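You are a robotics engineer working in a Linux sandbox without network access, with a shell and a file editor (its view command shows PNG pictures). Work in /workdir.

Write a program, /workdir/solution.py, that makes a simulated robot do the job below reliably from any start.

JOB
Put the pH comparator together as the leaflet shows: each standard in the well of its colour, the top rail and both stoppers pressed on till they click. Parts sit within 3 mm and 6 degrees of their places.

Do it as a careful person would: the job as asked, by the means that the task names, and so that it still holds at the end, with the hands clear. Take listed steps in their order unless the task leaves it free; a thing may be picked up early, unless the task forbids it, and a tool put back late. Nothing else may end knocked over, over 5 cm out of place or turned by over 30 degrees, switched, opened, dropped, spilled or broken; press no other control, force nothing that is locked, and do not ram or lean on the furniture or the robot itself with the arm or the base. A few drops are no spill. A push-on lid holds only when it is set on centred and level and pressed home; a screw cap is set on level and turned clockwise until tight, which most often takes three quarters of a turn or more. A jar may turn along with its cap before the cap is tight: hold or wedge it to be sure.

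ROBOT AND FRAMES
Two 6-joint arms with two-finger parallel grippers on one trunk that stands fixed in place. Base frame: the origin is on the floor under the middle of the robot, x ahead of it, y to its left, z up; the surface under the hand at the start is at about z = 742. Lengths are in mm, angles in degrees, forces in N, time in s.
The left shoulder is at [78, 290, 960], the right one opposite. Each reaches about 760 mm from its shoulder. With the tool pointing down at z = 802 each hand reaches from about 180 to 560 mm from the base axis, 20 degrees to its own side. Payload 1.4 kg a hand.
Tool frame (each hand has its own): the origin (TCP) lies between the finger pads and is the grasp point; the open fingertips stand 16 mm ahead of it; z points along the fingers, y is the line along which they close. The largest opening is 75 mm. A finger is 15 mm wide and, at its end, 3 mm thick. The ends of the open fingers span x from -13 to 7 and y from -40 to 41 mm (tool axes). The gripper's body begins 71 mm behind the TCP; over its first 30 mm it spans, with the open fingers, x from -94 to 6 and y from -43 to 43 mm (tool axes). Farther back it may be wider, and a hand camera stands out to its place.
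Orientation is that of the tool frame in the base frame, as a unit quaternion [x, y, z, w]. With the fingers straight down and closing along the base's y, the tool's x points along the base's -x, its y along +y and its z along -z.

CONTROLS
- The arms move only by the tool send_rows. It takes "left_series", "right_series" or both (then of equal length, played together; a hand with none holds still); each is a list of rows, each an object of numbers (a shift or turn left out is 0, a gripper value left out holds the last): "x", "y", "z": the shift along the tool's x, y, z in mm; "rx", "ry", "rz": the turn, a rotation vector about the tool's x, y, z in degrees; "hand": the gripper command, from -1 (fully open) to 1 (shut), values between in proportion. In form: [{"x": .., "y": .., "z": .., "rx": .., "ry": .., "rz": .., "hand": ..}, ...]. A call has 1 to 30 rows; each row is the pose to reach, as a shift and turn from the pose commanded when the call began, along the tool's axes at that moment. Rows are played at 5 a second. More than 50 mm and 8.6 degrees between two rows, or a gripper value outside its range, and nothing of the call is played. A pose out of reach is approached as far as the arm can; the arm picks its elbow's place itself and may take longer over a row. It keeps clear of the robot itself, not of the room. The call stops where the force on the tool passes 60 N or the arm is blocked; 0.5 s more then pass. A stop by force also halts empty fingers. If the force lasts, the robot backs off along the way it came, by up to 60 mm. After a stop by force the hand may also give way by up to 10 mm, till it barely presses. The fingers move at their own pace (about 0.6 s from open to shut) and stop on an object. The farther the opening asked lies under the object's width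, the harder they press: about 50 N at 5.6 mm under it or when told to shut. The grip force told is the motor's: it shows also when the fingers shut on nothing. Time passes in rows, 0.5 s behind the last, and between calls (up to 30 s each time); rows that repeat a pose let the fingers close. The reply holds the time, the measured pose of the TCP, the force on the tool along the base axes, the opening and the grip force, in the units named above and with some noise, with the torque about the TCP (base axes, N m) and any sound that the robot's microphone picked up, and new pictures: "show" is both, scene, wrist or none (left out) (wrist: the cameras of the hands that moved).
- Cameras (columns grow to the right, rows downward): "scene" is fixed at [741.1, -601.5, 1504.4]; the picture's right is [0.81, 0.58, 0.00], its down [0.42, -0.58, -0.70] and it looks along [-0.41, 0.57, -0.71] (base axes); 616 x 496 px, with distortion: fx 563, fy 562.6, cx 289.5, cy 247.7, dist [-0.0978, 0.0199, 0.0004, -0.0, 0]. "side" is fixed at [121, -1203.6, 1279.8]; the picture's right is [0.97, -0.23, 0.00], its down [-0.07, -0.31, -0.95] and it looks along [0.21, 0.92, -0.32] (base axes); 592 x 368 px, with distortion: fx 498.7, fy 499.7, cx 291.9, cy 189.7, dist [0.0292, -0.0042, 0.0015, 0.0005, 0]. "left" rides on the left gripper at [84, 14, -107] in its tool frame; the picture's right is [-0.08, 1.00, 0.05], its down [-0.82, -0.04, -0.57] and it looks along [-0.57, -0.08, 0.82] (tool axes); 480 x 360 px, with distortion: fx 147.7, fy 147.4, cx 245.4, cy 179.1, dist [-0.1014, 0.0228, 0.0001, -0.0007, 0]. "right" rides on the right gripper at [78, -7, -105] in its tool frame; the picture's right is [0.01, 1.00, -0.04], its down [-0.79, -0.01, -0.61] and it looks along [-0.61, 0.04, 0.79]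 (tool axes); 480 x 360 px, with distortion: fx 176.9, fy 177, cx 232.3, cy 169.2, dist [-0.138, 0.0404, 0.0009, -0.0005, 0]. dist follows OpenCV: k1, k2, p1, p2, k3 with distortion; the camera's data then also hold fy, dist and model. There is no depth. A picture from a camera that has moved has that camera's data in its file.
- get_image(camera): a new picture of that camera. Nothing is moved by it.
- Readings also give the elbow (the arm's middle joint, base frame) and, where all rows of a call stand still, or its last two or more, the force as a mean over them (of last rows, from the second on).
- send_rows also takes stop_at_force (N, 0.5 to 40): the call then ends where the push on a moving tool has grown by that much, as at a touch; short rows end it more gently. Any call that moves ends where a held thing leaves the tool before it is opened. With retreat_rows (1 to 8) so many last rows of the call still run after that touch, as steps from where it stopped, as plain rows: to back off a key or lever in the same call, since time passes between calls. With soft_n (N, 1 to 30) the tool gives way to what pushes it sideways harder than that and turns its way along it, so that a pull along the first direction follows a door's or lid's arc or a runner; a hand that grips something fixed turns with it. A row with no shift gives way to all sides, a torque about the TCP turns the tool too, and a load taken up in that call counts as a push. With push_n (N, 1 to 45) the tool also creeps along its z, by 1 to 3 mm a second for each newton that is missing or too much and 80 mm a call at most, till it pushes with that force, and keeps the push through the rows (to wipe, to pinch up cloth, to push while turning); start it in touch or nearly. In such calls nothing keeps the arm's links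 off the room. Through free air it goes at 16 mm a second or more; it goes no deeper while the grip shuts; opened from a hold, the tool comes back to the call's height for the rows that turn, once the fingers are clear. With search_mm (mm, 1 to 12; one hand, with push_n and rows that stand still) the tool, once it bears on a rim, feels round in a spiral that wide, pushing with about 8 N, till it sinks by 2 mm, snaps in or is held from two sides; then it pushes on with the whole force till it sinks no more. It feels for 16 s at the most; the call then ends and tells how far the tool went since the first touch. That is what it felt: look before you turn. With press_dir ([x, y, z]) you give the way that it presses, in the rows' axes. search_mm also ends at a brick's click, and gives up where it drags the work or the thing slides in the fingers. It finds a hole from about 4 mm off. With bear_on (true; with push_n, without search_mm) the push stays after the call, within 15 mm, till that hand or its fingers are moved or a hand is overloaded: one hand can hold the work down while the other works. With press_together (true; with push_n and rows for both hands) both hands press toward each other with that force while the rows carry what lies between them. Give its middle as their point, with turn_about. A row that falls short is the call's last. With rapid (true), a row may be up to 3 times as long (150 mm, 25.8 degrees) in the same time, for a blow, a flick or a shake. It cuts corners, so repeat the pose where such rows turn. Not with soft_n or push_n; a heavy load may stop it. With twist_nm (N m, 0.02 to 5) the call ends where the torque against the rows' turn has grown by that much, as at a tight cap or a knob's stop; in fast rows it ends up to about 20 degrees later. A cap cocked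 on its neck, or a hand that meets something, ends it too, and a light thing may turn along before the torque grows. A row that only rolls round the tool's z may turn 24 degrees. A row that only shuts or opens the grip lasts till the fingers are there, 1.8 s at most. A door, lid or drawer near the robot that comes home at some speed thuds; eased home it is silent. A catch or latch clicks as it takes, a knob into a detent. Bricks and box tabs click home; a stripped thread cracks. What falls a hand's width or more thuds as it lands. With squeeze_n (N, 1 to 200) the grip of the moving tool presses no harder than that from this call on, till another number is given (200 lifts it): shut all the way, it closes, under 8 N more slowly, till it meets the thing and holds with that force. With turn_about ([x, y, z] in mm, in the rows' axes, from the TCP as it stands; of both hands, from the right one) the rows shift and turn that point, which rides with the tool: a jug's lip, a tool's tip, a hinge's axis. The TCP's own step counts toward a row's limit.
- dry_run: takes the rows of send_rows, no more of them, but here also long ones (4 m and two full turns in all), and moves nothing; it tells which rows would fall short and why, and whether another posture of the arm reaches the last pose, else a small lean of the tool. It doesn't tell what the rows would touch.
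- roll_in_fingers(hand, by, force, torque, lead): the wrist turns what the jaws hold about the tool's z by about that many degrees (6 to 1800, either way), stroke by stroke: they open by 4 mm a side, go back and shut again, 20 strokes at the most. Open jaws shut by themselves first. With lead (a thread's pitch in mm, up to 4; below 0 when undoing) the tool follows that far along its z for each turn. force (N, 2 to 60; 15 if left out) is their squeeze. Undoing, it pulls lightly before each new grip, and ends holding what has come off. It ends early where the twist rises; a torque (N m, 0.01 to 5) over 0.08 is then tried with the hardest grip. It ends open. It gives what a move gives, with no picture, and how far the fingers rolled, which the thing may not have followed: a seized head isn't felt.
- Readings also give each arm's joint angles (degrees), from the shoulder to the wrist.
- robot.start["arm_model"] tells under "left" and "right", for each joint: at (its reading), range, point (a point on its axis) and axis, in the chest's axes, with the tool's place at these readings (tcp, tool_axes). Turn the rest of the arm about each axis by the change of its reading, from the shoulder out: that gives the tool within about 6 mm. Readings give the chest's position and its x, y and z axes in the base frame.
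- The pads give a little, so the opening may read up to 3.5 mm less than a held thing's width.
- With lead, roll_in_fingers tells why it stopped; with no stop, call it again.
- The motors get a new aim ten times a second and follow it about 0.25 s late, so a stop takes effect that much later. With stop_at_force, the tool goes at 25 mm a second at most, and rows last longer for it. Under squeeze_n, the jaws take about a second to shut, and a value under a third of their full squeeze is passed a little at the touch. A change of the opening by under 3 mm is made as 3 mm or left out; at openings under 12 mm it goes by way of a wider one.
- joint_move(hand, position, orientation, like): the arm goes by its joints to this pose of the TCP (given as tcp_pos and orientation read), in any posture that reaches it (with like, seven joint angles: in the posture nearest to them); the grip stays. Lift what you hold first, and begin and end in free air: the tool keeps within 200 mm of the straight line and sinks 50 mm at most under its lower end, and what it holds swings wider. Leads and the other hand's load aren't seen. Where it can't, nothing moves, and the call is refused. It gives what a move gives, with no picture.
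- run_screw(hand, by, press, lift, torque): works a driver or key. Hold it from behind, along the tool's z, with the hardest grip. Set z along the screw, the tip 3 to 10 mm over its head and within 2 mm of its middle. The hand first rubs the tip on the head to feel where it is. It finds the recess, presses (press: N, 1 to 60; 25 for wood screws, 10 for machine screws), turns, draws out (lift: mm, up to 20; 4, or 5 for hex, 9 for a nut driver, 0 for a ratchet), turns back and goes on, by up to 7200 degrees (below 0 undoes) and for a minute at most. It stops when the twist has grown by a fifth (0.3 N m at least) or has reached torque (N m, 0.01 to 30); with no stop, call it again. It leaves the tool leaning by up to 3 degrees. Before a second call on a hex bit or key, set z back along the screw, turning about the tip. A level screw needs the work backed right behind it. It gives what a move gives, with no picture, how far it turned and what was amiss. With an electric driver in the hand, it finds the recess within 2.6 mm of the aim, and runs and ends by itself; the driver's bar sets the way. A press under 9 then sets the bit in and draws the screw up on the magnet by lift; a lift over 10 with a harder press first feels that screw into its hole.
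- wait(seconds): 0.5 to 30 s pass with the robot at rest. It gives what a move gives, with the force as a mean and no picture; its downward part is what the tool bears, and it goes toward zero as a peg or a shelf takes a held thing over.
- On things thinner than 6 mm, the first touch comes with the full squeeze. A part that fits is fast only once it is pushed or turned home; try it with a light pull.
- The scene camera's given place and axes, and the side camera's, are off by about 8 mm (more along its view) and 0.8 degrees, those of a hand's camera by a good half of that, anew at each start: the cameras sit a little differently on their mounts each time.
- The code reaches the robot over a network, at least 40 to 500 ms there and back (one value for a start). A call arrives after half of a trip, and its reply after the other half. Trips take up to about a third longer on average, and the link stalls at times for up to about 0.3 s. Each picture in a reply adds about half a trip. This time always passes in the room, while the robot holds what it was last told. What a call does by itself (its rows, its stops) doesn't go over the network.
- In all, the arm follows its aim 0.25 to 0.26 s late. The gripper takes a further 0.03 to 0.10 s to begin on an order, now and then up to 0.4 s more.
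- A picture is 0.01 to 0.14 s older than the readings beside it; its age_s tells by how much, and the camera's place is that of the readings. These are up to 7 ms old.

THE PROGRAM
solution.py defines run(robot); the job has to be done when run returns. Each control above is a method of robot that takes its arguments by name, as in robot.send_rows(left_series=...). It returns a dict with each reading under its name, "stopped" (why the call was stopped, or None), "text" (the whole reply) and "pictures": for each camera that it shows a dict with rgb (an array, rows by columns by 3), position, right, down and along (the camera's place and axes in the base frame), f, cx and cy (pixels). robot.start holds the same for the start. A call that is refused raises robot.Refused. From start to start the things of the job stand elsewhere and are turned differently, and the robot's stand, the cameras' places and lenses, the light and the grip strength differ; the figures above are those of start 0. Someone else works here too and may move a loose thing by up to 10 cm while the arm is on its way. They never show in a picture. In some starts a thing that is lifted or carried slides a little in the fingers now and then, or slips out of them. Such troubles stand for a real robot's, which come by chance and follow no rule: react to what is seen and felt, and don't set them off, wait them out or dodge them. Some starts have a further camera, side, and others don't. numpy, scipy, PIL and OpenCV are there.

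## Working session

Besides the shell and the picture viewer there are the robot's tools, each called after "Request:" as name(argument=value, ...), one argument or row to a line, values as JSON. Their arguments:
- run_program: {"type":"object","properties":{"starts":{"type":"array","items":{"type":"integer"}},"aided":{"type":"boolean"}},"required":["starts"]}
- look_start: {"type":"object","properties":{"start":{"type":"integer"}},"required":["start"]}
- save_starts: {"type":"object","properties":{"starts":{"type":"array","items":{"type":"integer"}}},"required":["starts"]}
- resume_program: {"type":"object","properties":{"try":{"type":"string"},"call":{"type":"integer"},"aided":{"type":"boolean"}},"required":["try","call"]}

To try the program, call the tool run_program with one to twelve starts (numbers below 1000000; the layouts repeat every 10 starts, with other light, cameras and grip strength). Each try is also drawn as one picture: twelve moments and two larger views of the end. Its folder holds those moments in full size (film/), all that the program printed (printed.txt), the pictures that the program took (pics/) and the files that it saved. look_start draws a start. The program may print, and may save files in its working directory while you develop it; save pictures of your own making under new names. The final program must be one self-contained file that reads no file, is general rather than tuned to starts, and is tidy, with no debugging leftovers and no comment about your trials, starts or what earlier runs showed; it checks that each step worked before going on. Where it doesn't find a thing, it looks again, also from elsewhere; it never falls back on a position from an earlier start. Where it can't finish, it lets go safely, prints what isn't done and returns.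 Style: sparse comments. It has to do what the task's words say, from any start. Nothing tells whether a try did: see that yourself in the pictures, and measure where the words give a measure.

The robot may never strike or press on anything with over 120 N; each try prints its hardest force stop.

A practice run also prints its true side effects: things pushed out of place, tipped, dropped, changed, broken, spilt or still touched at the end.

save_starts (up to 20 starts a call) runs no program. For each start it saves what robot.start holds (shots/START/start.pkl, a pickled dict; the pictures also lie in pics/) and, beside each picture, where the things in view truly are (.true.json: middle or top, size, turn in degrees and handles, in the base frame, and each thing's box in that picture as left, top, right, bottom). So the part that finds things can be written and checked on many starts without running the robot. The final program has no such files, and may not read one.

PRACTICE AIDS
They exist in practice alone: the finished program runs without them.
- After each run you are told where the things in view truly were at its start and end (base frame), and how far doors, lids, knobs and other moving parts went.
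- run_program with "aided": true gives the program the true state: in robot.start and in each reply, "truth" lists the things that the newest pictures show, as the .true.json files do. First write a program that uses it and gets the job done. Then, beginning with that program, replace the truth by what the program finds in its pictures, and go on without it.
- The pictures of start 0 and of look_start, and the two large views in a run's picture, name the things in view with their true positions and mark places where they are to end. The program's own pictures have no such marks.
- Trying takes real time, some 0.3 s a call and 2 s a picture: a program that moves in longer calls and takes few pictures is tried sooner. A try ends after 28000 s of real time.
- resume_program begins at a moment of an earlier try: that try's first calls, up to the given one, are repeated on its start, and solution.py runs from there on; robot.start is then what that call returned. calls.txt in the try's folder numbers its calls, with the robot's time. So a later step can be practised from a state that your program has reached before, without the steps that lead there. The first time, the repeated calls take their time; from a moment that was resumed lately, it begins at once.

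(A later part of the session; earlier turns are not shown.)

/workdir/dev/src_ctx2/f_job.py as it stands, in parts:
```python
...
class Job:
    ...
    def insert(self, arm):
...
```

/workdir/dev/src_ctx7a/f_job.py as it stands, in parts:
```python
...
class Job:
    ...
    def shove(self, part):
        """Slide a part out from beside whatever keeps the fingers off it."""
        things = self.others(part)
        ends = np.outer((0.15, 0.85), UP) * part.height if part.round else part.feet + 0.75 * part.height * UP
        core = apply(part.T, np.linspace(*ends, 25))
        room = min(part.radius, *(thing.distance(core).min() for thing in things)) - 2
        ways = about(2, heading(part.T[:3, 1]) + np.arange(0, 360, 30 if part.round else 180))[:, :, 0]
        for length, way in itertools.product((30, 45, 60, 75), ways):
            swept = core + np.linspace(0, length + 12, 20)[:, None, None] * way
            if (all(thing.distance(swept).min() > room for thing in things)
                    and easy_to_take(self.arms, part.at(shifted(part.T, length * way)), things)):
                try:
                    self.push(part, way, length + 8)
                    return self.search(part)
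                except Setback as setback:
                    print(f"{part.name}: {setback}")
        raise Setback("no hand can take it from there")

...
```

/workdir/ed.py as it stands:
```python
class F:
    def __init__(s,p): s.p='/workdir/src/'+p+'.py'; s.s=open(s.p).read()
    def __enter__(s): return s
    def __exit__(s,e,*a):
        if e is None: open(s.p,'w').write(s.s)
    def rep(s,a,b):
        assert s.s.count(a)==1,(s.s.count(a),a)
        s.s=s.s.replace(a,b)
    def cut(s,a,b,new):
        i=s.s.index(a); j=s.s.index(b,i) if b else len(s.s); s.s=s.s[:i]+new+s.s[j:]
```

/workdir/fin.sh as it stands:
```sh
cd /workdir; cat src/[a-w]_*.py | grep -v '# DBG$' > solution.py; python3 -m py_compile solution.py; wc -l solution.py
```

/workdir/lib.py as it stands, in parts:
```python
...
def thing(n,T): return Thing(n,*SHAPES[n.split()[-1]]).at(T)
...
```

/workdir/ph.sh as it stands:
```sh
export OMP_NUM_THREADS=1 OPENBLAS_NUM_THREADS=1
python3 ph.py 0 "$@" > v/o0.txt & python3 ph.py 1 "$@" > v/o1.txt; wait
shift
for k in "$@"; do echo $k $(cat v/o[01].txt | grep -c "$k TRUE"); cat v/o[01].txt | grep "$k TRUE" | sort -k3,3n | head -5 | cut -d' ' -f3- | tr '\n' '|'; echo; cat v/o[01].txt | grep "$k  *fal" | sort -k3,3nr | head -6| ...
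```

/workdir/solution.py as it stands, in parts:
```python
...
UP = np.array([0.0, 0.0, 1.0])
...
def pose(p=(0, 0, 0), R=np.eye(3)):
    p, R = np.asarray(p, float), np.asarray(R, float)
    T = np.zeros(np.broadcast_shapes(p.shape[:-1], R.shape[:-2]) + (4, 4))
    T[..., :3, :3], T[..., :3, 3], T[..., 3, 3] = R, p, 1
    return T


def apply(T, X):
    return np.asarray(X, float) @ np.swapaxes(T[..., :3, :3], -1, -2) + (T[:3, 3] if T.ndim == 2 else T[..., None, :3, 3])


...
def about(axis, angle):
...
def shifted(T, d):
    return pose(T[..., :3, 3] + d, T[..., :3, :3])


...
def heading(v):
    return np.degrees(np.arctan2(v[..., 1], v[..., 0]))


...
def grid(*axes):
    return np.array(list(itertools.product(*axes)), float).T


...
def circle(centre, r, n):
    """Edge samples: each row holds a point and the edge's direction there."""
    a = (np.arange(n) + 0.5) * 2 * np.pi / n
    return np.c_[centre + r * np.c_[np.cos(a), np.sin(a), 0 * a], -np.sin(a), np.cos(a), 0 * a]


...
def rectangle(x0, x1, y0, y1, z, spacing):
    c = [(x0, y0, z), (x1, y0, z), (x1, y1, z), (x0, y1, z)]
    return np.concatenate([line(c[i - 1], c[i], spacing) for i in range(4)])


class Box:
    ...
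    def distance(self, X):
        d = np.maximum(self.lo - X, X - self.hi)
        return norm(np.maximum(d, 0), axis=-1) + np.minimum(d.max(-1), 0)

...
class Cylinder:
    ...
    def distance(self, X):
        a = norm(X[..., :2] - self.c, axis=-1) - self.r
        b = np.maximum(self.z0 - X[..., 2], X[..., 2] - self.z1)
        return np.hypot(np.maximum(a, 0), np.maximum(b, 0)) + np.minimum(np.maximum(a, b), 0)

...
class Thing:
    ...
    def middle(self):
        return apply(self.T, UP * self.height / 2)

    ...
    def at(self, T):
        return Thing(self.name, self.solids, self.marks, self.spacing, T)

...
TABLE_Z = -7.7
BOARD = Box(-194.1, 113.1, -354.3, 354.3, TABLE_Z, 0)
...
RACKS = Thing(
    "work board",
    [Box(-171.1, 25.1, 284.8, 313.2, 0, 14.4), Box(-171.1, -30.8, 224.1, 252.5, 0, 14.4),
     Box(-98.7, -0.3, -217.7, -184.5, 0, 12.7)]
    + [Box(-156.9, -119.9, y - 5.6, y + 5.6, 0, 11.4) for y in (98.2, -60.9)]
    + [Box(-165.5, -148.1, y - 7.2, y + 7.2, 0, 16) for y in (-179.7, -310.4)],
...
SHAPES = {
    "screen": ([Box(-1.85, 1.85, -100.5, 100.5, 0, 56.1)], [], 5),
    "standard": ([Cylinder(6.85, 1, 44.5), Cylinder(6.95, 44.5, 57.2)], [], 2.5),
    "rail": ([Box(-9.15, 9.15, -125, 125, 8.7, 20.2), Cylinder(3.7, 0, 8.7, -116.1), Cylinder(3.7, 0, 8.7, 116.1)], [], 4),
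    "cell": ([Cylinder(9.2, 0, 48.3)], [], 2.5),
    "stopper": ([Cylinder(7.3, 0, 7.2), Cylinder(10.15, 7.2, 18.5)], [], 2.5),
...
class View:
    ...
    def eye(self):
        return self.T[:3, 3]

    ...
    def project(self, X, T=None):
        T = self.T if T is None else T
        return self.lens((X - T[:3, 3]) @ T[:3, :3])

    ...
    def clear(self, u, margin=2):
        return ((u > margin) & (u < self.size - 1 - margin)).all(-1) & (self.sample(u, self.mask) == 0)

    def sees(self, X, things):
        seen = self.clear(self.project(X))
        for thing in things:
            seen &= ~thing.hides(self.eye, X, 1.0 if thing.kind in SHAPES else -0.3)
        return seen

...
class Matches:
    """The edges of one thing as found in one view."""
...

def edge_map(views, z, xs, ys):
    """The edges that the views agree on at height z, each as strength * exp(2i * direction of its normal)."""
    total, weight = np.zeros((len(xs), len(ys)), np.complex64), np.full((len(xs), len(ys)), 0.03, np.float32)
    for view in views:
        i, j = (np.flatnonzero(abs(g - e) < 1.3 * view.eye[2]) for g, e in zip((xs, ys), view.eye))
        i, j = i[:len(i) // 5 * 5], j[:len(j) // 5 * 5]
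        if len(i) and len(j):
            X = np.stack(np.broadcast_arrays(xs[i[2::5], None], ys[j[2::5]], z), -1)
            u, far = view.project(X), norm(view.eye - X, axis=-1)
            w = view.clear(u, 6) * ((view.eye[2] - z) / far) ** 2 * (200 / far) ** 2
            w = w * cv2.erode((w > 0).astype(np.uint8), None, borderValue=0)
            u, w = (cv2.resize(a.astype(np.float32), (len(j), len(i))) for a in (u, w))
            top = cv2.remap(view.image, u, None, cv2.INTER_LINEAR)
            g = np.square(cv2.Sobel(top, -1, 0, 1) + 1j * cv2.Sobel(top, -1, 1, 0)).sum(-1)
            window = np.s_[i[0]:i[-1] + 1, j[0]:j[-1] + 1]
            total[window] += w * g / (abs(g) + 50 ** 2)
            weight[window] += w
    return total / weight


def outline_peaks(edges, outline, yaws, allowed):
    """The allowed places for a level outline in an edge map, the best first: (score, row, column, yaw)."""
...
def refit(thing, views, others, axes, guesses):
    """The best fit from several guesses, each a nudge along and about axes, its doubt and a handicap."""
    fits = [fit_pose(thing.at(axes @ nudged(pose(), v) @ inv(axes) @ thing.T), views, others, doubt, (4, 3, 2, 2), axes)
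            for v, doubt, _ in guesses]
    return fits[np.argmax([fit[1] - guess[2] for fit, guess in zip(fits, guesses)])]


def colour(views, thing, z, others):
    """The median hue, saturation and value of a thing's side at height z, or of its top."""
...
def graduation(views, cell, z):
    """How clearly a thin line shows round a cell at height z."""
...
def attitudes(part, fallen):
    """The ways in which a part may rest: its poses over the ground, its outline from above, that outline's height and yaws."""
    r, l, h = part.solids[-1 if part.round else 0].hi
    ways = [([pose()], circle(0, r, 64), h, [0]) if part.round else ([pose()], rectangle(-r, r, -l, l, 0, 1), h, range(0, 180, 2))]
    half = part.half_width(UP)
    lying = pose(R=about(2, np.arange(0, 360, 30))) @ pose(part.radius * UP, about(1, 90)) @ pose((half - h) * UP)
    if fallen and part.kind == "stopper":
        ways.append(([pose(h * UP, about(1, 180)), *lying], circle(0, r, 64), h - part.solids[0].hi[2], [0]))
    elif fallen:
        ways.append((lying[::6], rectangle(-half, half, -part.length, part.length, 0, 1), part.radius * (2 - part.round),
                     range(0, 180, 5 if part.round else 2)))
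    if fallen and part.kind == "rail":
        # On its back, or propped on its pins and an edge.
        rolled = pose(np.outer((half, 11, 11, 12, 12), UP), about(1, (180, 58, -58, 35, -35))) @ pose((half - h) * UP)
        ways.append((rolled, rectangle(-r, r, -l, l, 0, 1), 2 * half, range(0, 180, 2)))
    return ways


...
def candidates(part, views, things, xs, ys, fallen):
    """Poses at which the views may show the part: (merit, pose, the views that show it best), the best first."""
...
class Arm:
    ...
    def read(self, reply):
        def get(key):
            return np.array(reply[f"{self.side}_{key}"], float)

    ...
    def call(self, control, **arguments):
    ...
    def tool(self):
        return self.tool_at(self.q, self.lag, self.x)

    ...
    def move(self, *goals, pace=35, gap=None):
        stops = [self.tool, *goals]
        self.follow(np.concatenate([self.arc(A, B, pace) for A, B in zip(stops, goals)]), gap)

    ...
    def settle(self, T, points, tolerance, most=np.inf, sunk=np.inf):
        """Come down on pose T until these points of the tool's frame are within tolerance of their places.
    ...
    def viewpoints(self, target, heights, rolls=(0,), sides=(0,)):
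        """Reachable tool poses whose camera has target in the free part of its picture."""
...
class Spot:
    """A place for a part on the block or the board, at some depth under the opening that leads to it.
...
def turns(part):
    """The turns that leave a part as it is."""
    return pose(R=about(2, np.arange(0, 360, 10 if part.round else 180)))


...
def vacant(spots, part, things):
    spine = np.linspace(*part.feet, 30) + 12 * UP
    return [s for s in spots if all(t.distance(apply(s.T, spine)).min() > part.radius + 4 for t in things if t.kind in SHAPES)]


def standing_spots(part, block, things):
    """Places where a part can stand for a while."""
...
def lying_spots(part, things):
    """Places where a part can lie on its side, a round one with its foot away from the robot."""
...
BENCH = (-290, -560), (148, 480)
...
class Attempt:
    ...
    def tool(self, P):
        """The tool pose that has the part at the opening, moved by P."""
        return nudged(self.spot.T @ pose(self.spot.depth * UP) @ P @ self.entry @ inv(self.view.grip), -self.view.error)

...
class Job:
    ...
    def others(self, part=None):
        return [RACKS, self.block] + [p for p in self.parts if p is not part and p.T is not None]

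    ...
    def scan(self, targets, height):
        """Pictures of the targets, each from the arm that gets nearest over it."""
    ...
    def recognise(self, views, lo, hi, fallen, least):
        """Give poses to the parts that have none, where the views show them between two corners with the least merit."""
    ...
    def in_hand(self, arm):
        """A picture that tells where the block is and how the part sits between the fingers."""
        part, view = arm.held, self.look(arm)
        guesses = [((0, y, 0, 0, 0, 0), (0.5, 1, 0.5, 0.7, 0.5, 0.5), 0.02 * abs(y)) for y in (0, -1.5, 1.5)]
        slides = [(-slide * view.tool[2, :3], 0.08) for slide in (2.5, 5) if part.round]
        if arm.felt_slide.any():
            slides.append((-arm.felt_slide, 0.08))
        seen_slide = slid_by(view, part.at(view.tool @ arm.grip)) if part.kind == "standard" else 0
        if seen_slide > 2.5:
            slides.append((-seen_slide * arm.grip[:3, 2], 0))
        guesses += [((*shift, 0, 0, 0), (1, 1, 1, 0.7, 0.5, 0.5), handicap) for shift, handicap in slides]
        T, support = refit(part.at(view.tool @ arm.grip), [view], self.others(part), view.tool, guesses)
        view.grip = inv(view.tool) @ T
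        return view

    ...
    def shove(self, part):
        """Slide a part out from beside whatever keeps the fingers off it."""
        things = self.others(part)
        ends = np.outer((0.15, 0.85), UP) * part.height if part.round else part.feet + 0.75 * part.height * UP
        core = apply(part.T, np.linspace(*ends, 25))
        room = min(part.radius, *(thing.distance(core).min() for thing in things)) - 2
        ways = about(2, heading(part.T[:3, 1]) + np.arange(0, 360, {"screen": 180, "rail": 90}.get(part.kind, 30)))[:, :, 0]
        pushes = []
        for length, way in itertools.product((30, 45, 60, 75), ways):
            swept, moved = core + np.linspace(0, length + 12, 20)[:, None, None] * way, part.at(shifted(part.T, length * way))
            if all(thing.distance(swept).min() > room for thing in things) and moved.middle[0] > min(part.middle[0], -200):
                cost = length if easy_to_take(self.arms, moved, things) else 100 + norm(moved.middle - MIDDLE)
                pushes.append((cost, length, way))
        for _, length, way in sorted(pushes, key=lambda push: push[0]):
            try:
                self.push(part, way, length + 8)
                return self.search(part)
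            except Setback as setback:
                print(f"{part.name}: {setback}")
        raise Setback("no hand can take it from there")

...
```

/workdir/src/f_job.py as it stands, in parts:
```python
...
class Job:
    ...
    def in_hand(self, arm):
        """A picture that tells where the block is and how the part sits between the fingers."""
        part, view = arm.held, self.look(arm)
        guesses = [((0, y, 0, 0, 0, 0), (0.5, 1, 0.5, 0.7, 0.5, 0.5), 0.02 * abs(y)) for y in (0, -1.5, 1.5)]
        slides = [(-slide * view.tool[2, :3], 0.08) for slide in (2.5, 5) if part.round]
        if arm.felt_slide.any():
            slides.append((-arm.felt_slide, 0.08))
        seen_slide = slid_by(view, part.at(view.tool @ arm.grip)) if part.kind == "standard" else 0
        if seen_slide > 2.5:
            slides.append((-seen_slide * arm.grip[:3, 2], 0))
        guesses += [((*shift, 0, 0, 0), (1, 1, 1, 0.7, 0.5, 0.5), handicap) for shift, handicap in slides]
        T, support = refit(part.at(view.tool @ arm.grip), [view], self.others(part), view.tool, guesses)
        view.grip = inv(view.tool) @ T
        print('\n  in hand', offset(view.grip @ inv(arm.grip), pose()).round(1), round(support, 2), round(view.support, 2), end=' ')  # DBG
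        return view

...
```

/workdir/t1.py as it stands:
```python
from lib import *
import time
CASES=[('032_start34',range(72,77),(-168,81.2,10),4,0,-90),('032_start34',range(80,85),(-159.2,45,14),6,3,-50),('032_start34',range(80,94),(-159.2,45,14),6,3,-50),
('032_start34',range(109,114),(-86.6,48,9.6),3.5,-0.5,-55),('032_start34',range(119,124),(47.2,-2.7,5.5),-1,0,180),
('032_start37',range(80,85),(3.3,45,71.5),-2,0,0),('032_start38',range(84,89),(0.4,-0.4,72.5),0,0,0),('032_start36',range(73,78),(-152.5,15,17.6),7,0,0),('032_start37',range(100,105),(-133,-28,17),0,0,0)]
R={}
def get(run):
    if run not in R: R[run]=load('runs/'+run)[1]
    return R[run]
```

```bash
cd /workdir && awk 'length>120 && !/# DBG/ {print substr(FILENAME,5,1) FNR ":" $0}' src/[a-w]_*.py; python3 - <<'E'
import ast,re,collections
s=open('/workdir/solution.py').read(); t=ast.parse(s)
c=collections.Counter(re.findall(r'[A-Za-z_]\w*',s))
for n in ast.walk(t):
    if isinstance(n,(ast.FunctionDef,ast.ClassDef)) and c[n.name]<2: print('unused def',n.name)
    if isinstance(n,ast.Name) and isinstance(n.ctx,ast.Store) and c[n.id]<2: print('unused',n.id)
loads={n.attr for n in ast.walk(t) if isinstance(n,ast.Attribute) and isinstance(n.ctx,ast.Load)}
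print({n.attr for n in ast.walk(t) if isinstance(n,ast.Attribute)}-loads)
for f in ast.walk(t):
    if isinstance(f,ast.FunctionDef):
        st={n.id for n in ast.walk(f) if isinstance(n,ast.Name) and isinstance(n.ctx,ast.Store)}|{a.arg for a in f.args.args}
        ld={n.id for n in ast.walk(f) if isinstance(n,ast.Name) and isinstance(n.ctx,ast.Load)}
        if st-ld-{'_','self'}: print(f.name,st-ld-{'_','self'})
E
```

```text
a38:    return np.asarray(X, float) @ np.swapaxes(T[..., :3, :3], -1, -2) + (T[:3, 3] if T.ndim == 2 else T[..., None, :3, 3])
b34:    "rail": ([Box(-9.15, 9.15, -125, 125, 8.7, 20.2), Cylinder(3.7, 0, 8.7, -116.1), Cylinder(3.7, 0, 8.7, 116.1)], [], 4),
c143:            a, b = Matches(view, block.at(B), parts + [RACKS], reach), Matches(view, RACKS, parts + [block.at(B)], reach)
c146:        support = min((a.weight.sum() + b.weight.sum()) / (len(a.X) + len(b.X) + 20), (a.weight.sum() + 50) / (len(a.X) + 50))
c101:        seen = np.array([view.sees(X, others) & ((view.eye - X) @ face[:3, 2] > facing * norm(view.eye - X, axis=-1)) for view in views])
c108:    """Credit for the rail showing a plain face and being sunk into nothing and, once rolled over, for showing its pins."""
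c111:    sunk = max((TABLE_Z * (BOARD.distance(X * [1, 1, 0]) > 0) - X[:, 2]).max(), *(-t.distance(body).min() for t in others))
c124:    """Credit for a round part's body showing one even colour in all views and, for a cell, its green tint and its mark."""
c136:        upper, lower = (max(graduation(views, part, z + dz) for dz in (-0.8, 0, 0.8)) for z in (33.8, part.height - 33.8))
c146:        along = [colour(views, part.at(part.T @ pose(0.8 * p - 3 * UP)), part.height, others) for p in np.linspace(*part.feet, 5)]
c172:    """The ways in which a part may rest: its poses over the ground, its outline from above, that outline's height and yaws."""
c174:    ways = [([pose()], circle(0, r, 64), h, [0]) if part.round else ([pose()], rectangle(-r, r, -l, l, 0, 1), h, range(0, 180, 2))]
c180:        ways.append((lying[::6], rectangle(-half, half, -part.length, part.length, 0, 1), part.radius * (2 - part.round),
c195:        for score, i, j, yaw in outline_peaks(edge_map(views, z + height, xs, ys), outline, yaws, allowed)[:30 if part.round else 4]:
c199:            if ground > 0 and min(thing.distance(np.linspace(*apply(axes, part.feet), 9)).min() for thing in things) > 25:
c204:                yield score * (0.7 if ground > 0 else 1), axes, rest, doubt.get(part.kind, (3, 3, 4 * propped, 0, 8 * propped, 10))
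c210:            yield 0.35, pose(mouth - 3 * UP, about(2, yaw)), pose(R=about(1, lean)) @ pose(-sunk * UP), (2, 2, 3, 8, 8, 0)
c218:        near = sorted((v for v in views if v.clear(v.project(guess.middle))), key=lambda v: norm(v.eye - guess.middle))[:6]
c224:                let_down = sum(norm(T[:3, 3] - guess.T[:3, 3]) < 12 and T[:3, 2] @ guess.T[:3, 2] > 0.8 for T in part.refuted)
c225:                credit = (likeness if part.round else rail_likeness)(guess, near, things) if part.kind != "screen" else 0
d33:        return self.links[1:] * (1 + stretch / abs(self.links[1:])) * np.exp(-1j * np.radians(np.cumsum(d[..., 1:4], -1)))
d47:        z = np.hypot(w[..., 0], w[..., 1]) + 1j * w[..., 2] - self.links[0] - last * np.exp(-1j * np.radians(bend[..., 0]))
d58:        return np.stack([0 * last, 30 * upper + 19 * fore + 19 * last, 19 * (fore + last), 19 * last, lean, 0 * last], -1) * self.sign
d64:        return np.minimum(np.minimum((q - self.limits[0]) * [1, 1, 0.4, 1, 1, 1], self.limits[1] - q).min(-1), free.min(-1) / 3)
d108:        self.snapped |= any(row.startswith("heard") and ("snap" in row or "click" in row) for row in reply["text"].splitlines())
d231:        self.call("joint_move", hand=self.side, position=p.tolist(), orientation=quat.tolist(), like=np.insert(q, 2, 0).tolist())
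e55:        d[low] = np.min([d[low], BOARD.distance(P)] + [t.distance(P) for t in things if t.distance(middle) < span], axis=0)
e68:    pitch, depth, along = grid((-20, -10, 0, 8, 15, 21, 27, 33, 39, 45, 50), depths, (0,) if part.round else range(-90, 91, 15))
e70:    yield frame @ turns(part)[:, None] @ holds, ((pitch - 15) / 15) ** 2 + 0.3 * (max(depths) - depth) + (along / 30) ** 2
e88:    """Tables of tool poses on the part, with a price for each column; a column is one hold, turned round with the part."""
e170:    return [s for s in spots if all(t.distance(apply(s.T, spine)).min() > part.radius + 4 for t in things if t.kind in SHAPES)]
e195:        places = [(p, yaw + turned) for *p, yaw in ((-138.4, 19, 11.4, 0), (-40, 175, 6, 90), (-40, -155, 6, 90)) for turned in (0, 180)]
e197:    return vacant([Spot(RACKS, pose(p, about(2, yaw)), 0, entries, lies[0]) for p, yaw in places if part.kind != "screen"], part, things)
e209:        return min(((cost + more, spot, *way) for (cost, *way), (more, spot) in zip(ways, goals)), key=lambda way: way[0])
f13:AIMS = [(0, 0), (-0.9, 0.3), (0.1, -0.9), (0.1, 0.9), (1.2, 0), (-2.1, 0), (-0.4, -1.8), (-0.4, 1.8), (2.6, 0), (0, 0), (-3.4, 0)]
f38:        self.arm.settle(T, apply(self.view.grip, self.part.feet), tolerance, 7, 5 if self.part.kind == "stopper" else np.inf)
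f69:        arm.move(tool(first, inward, -2.5, lean, 2.2), tool(last, inward, -4, lean, 2.2), tool(0, inward, self.leaning - 5, 0, 2.2), pace=2)
f73:                arm.move(tool(0, farther - pull, self.leaning - 5, 0, 2.2), tool(0, farther - pull, -7, 0, -pull / 8), tool(0, farther, -7, 0, 0), pace=2)
f188:        """Give poses to the parts that have none, where the views show them between two corners with the least merit."""
f193:            for merit, T, near in candidates(wanted[0], views, self.others(), xs, ys, fallen or kind == "stopper") if wanted else ():
f202:        return self.scan([(x, y, 20) for k, y in enumerate(range(-420, 400, 125)) for x in (30, -90, -200)[::(-1) ** k]], height)
f229:                self.recognise(views, *(BENCH if least else ((x - 230, y - 260), (x + 230, y + 260))), True, least or 0.28)
f241:                T, eyes, angles = arm.viewpoints(apply(self.block.T, (0, eye[1] / 2, 45)), range(150, 301, 25), sides=(-15, 0, 15))
f254:        guesses = [((x, y, 0, 0, 0, 0), doubt, 0.05 * bool(x or y)) for x in (-6, 0, 6) for y in (0, -6, 6)[:1 + 2 * part.round]]
f255:        T, support = refit(part, [view], self.others(part), pose(part.middle, about(2, heading(part.T[:3, 1]) - 90)), guesses)
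f392:        for spot in [target, *standing_spots(part, self.block, self.others(part)), *lying_spots(part, self.others(part)), target]:
f442:        ways = about(2, heading(part.T[:3, 1]) + np.arange(0, 360, {"screen": 180, "rail": 90}.get(part.kind, 30)))[:, :, 0]
f445:            swept, moved = core + np.linspace(0, length + 12, 20)[:, None, None] * way, part.at(shifted(part.T, length * way))
f446:            if all(thing.distance(swept).min() > room for thing in things) and moved.middle[0] > min(part.middle[0], -200):
f470:        """See that a part sits right in its seat, help it down if not, and press it till it clicks if it is meant to."""
f537:        """The parts that are not seen in their seats. The screen is hidden by now, and the cells show by their stoppers."""
f540:        return [part for part, T in fits.items() if T is None or part.kind != "standard" and T[2, 3] > part.seat.T[2, 3] + 3]
set()
edges {'eye'}
in_hand {'support'}
```

```bash
cd /workdir && cp -r src dev/src_ctx8b && cat > tidy.py <<'E'
def lines(name, new):
    p='/workdir/src/'+name+'.py'; L=open(p).read().split('\n')
    for n,t in sorted(new.items(),reverse=True):
        ind=L[n-1][:len(L[n-1])-len(L[n-1].lstrip())]
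        L[n-1:n]=[ind+l if l else l for l in t.split('\n')] if t else []
    open(p,'w').write('\n'.join(L))
lines('a_geom',{38:'''shift = T[:3, 3] if T.ndim == 2 else T[..., None, :3, 3]
return np.asarray(X, float) @ np.swapaxes(T[..., :3, :3], -1, -2) + shift'''})
lines('b_kit',{34:'''"rail": ([Box(-9.15, 9.15, -125, 125, 8.7, 20.2)] + [Cylinder(3.7, 0, 8.7, y) for y in (-116.1, 116.1)], [], 4),'''})
lines('c_vis',{143:'''a = Matches(view, block.at(B), parts + [RACKS], reach)
b = Matches(view, RACKS, parts + [block.at(B)], reach)''',
146:'''support = min((a.weight.sum() + b.weight.sum()) / (len(a.X) + len(b.X) + 20),
              (a.weight.sum() + 50) / (len(a.X) + 50))'''})
lines('c_wfind',{
101:'''seen = np.array([view.sees(X, others) & ((view.eye - X) @ face[:3, 2] > facing * norm(view.eye - X, axis=-1))
                 for view in views])''',
108:'"""Credit for the rail showing a plain face, being sunk into nothing and, once rolled over, showing its pins."""',
111:'''ground = TABLE_Z * (BOARD.distance(X * [1, 1, 0]) > 0)
sunk = max((ground - X[:, 2]).max(), *(-thing.distance(body).min() for thing in others))''',
124:'"""Credit for a round part showing one even colour in all views and, for a cell, its green tint and its mark."""',
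136:'''upper, lower = (max(graduation(views, part, z + dz) for dz in (-0.8, 0, 0.8))
                for z in (33.8, part.height - 33.8))''',
146:'''along = [colour(views, part.at(part.T @ pose(0.8 * p - 3 * UP)), part.height, others)
         for p in np.linspace(*part.feet, 5)]''',
172:'"""The ways in which a part may rest: its poses over the ground and its top outline, with its height and yaws."""',
174:'''outline, yaws = (circle(0, r, 64), [0]) if part.round else (rectangle(-r, r, -l, l, 0, 1), range(0, 180, 2))
ways = [([pose()], outline, h, yaws)]''',
180:'''flank = rectangle(-half, half, -part.length, part.length, 0, 1)
ways.append((lying[::6], flank, part.radius * (2 - part.round), range(0, 180, 5 if part.round else 2)))''',181:'',
195:'''peaks = outline_peaks(edge_map(views, z + height, xs, ys), outline, yaws, allowed)
for score, i, j, yaw in peaks[:30 if part.round else 4]:''',
199:'''spine = np.linspace(*apply(axes, part.feet), 9)
if ground > 0 and min(thing.distance(spine).min() for thing in things) > 25:''',
204:'''doubt = doubt.get(part.kind, (3, 3, 4 * propped, 0, 8 * propped, 10))
yield score * (0.7 if ground > 0 else 1), axes, rest, doubt''',
210:'''rest = pose(R=about(1, lean)) @ pose(-sunk * UP)
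yield 0.35, pose(mouth - 3 * UP, about(2, yaw)), rest, (2, 2, 3, 8, 8, 0)''',
218:'''showing = [view for view in views if view.clear(view.project(guess.middle))]
near = sorted(showing, key=lambda view: norm(view.eye - guess.middle))[:6]''',
224:'''refuted = sum(norm((T - guess.T)[:3, 3]) < 12 and T[:3, 2] @ guess.T[:3, 2] > 0.8 for T in part.refuted)''',
225:'''judge = likeness if part.round else rail_likeness
credit = 0 if part.kind == "screen" else judge(guess, near, things)''',
226:'found.append((support * score ** 0.3 + credit - 0.07 * refuted, guess.T, near))'})
lines('d_arm',{33:'''pitches = np.radians(np.cumsum(d[..., 1:4], -1))
return self.links[1:] * (1 + stretch / abs(self.links[1:])) * np.exp(-1j * pitches)''',
47:'''z = np.hypot(w[..., 0], w[..., 1]) + 1j * w[..., 2] - self.links[0]
z = z - last * np.exp(-1j * np.radians(bend[..., 0]))''',
58:'''shoulder = 30 * upper + 19 * (fore + last)
return np.stack([0 * last, shoulder, 19 * (fore + last), 19 * last, lean, 0 * last], -1) * self.sign''',
64:'''left = np.minimum((q - self.limits[0]) * [1, 1, 0.4, 1, 1, 1], self.limits[1] - q)
return np.minimum(left.min(-1), free.min(-1) / 3)''',
108:'''heard = " ".join(row for row in reply["text"].splitlines() if row.startswith("heard"))
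self.snapped |= "snap" in heard or "click" in heard''',
231:'''like = np.insert(q, 2, 0).tolist()
self.call("joint_move", hand=self.side, position=p.tolist(), orientation=quat.tolist(), like=like)'''})
lines('e_plan',{55:'''near = [BOARD] + [thing for thing in things if thing.distance(middle) < span]
d[low] = np.min([d[low]] + [thing.distance(P) for thing in near], axis=0)''',
68:'''pitches = -20, -10, 0, 8, 15, 21, 27, 33, 39, 45, 50
pitch, depth, along = grid(pitches, depths, (0,) if part.round else range(-90, 91, 15))''',
70:'''price = ((pitch - 15) / 15) ** 2 + 0.3 * (max(depths) - depth) + (along / 30) ** 2
yield frame @ turns(part)[:, None] @ holds, price''',
88:'"""Tables of tool poses on the part and their columns\' prices; a column is one hold, turned round the part."""',
170:'''parts = [thing for thing in things if thing.kind in SHAPES]
return [spot for spot in spots if all(p.distance(apply(spot.T, spine)).min() > part.radius + 4 for p in parts)]''',
195:'''beds = ((-138.4, 19, 11.4), 0), ((-40, 175, 6), 90), ((-40, -155, 6), 90)
places = [(p, yaw + turned) for p, yaw in beds for turned in (0, 180) if part.kind == "rail"]''',
197:'return vacant([Spot(RACKS, pose(p, about(2, yaw)), 0, entries, lies[0]) for p, yaw in places], part, things)',
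209:'''ways = [(cost + more, spot, *way) for (cost, *way), (more, spot) in zip(ways, goals)]
return min(ways, key=lambda way: way[0])'''})
lines('f_job',{13:'''AIMS = [(0, 0), (-0.9, 0.3), (0.1, -0.9), (0.1, 0.9), (1.2, 0), (-2.1, 0),
        (-0.4, -1.8), (-0.4, 1.8), (2.6, 0), (0, 0), (-3.4, 0)]''',
38:'''sunk = 5 if self.part.kind == "stopper" else np.inf
self.arm.settle(T, apply(self.view.grip, self.part.feet), tolerance, 7, sunk)''',
69:'''low = self.leaning - 5
arm.move(tool(first, inward, -2.5, lean, 2.2), tool(last, inward, -4, lean, 2.2), tool(0, inward, low, 0, 2.2),
         pace=2)''',
73:'''arm.move(tool(0, farther - pull, low, 0, 2.2), tool(0, farther - pull, -7, 0, -pull / 8),
         tool(0, farther, -7, 0, 0), pace=2)''',
188:'"""Give poses to the parts that have none, where the views show them between two corners with enough merit."""',
193:'''found = candidates(wanted[0], views, self.others(), xs, ys, fallen or kind == "stopper") if wanted else ()
for merit, T, near in found:''',
202:'''zigzag = [(x, y, 20) for k, y in enumerate(range(-420, 400, 125)) for x in (30, -90, -200)[::(-1) ** k]]
return self.scan(zigzag, height)''',
229:'''area = BENCH if least else ((x - 230, y - 260), (x + 230, y + 260))
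self.recognise(views, *area, True, least or 0.28)''',
241:'''target = apply(self.block.T, (0, eye[1] / 2, 45))
T, eyes, angles = arm.viewpoints(target, range(150, 301, 25), sides=(-15, 0, 15))''',
254:'''shifts = itertools.product((-6, 0, 6), (0, -6, 6) if part.round else (0,))
guesses = [((x, y, 0, 0, 0, 0), doubt, 0.05 * bool(x or y)) for x, y in shifts]''',
255:'''axes = pose(part.middle, about(2, heading(part.T[:3, 1]) - 90))
T, support = refit(part, [view], self.others(part), axes, guesses)''',
392:'''things = self.others(part)
for spot in [target, *standing_spots(part, self.block, things), *lying_spots(part, things), target]:''',
442:'''angles = np.arange(0, 360, {"screen": 180, "rail": 90}.get(part.kind, 30))
ways = about(2, heading(part.T[:3, 1]) + angles)[:, :, 0]''',
445:'''swept = core + np.linspace(0, length + 12, 20)[:, None, None] * way
moved = part.at(shifted(part.T, length * way))''',
446:'if all(t.distance(swept).min() > room for t in things) and moved.middle[0] > min(part.middle[0], -200):',
470:'"""See that a part sits right in its seat, help it down if not, and press it home if it is to click."""',
537:'"""The parts not seen in their seats. The screen is hidden by now, and the cells show by their stoppers."""',
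540:'''return [part for part, T in fits.items()
        if T is None or part.kind != "standard" and T[2, 3] > part.seat.T[2, 3] + 3]'''})
from ed import F
with F('f_job') as f:
    f.rep('''        T, support = refit(part.at(view.tool @ arm.grip), [view], self.others(part), view.tool, guesses)''','''        T, _ = refit(part.at(view.tool @ arm.grip), [view], self.others(part), view.tool, guesses)''')
    f.rep("pose()).round(1), round(support, 2), round(view.support, 2), end=' ')  # DBG\n        return view","pose()).round(1), round(_, 2), round(view.support, 2), end=' ')  # DBG\n        return view")
with F('c_wfind') as f:
    f.rep('def edge_map(views','# ---------------------------------------------------------------- finding parts\n\ndef edge_map(views')
    f.rep('*lying], circle(0, r, 64), h - part.solids[0].hi[2], [0]))','*lying], outline, h - part.solids[0].hi[2], yaws))')
    f.rep('ways.append((rolled, rectangle(-r, r, -l, l, 0, 1), 2 * half, range(0, 180, 2)))','ways.append((rolled, outline, 2 * half, yaws))')
E
python3 tidy.py && sh fin.sh && awk 'length>120' solution.py; diff dev/src_ctx8b src -r | grep -c '^<'; diff dev/src_ctx8b src -r | grep '^<' | awk 'length<=122'; grep -n -B3 -A1 '^# -----' solution.py | cut -c1-60 | tr '\n' '|'
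```

```text
1852 solution.py
58
<         ways.append(([pose(h * UP, about(1, 180)), *lying], circle(0, r, 64), h - part.solids[0].hi[2], [0]))
<                      range(0, 180, 5 if part.round else 2)))
<         ways.append((rolled, rectangle(-r, r, -l, l, 0, 1), 2 * half, range(0, 180, 2)))
<                 found.append((support * score ** 0.3 + credit - 0.07 * let_down, guess.T, near))
<         T, support = refit(part.at(view.tool @ arm.grip), [view], self.others(part), view.tool, guesses)
25-    """A step did not work out, but may do so when tried |26-|27-|28:# -------------------------------------------------------|29-|--|195-        return E[~np.any([s.hides(eye, E[:, :3], -0.25) |196-|197-|198:# ------------------------------------------------------|199-|--|242-TIP = np.array([2.0, 0, 16])|243-|244-|245:# ------------------------------------------------------|246-|--|443-    return rings if len(rings) >= 5 else {}|444-|445-|446:# ------------------------------------------------------|447-|--|685-    return sorted(found, key=lambda f: -f[0])|686-|687-|688:# ------------------------------------------------------|689-|--|1064-        return T[good], eye[good], np.c_[yaw, pitch, ah|1065-|1066-|1067:# -----------------------------------------------------|1068-|--|1289-    return best|1290-|1291-|1292:# -----------------------------------------------------|1293-|
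```

```bash
cd /workdir && export OMP_NUM_THREADS=1 OPENBLAS_NUM_THREADS=1 && python3 - <<'E'
from ed import F
with F('f_job') as f:
    f.rep('''    except Trouble as trouble:
        print(f"Stopped''','''    except (Trouble, robot.Refused, np.linalg.LinAlgError) as trouble:
        print(f"Stopped''')
E
sh fin.sh; cp solution.py dev/final_a.py; sh ph.sh 0 stopper cell bottle screen 2>&1 | cut -c1-130; timeout 400 python3 t1.py 2>&1 | cut -c1-120 | head -14
```

```text
1852 solution.py
stopper 54
 0.27 21 -112 -384 -8 0| 0.28 31 -112 -384 -8 0| 0.30 34 -168 -378 -8 0| 0.30 37 -192 -337 0 0| 0.34 1 -113 -386 -8 0|
 fal 0.15 37 -249 381 -8 0| fal 0.13 6 -246 336 -8 0| fal 0.12 20 -258 -252 -8 0| fal 0.12 3 148 -216 -8 0| fal 0.12 36 -245 280 -
cell 54
 0.22 27 -120 -381 -8 0| 0.30 16 11 -262 0 0| 0.30 37 -119 -381 -8 0| 0.30 7 -119 -381 -8 0| 0.32 23 -207 -345 -8 0|
 fal 0.14 21 -235 473 -8 0| fal 0.14 24 -204 -153 -8 0| fal 0.14 3 -193 -357 -8 0| fal 0.14 40 -3 288 0 0| fal 0.13 37 -248 375 -8
bottle 27
 0.28 4 36 -300 0 0| 0.31 21 -52 -385 -8 0| 0.32 37 -18 -337 0 0| 0.33 1 -52 -387 -8 0| 0.36 7 -18 -337 0 0|
 fal 0.13 24 -153 260 0 0| fal 0.11 38 20 310 0 0| fal 0.10 23 -63 305 0 0| fal 0.10 32 132 -222 -8 0| fal 0.09 6 -13 64 0 0| fal 
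screen 28
 0.34 21 -154 -243 -6 0| 0.46 29 -157 -245 0 0| 0.47 1 -157 -245 0 0| 0.48 37 -157 -245 0 0| 0.53 16 -162 -232 1 0|
 fal 0.30 34 -138 -238 -8 0| fal 0.29 20 -182 -256 -7 0| fal 0.27 2 122 -142 -7 0| fal 0.27 22 123 -155 -9 0| fal 0.26 16 -83 354 
```

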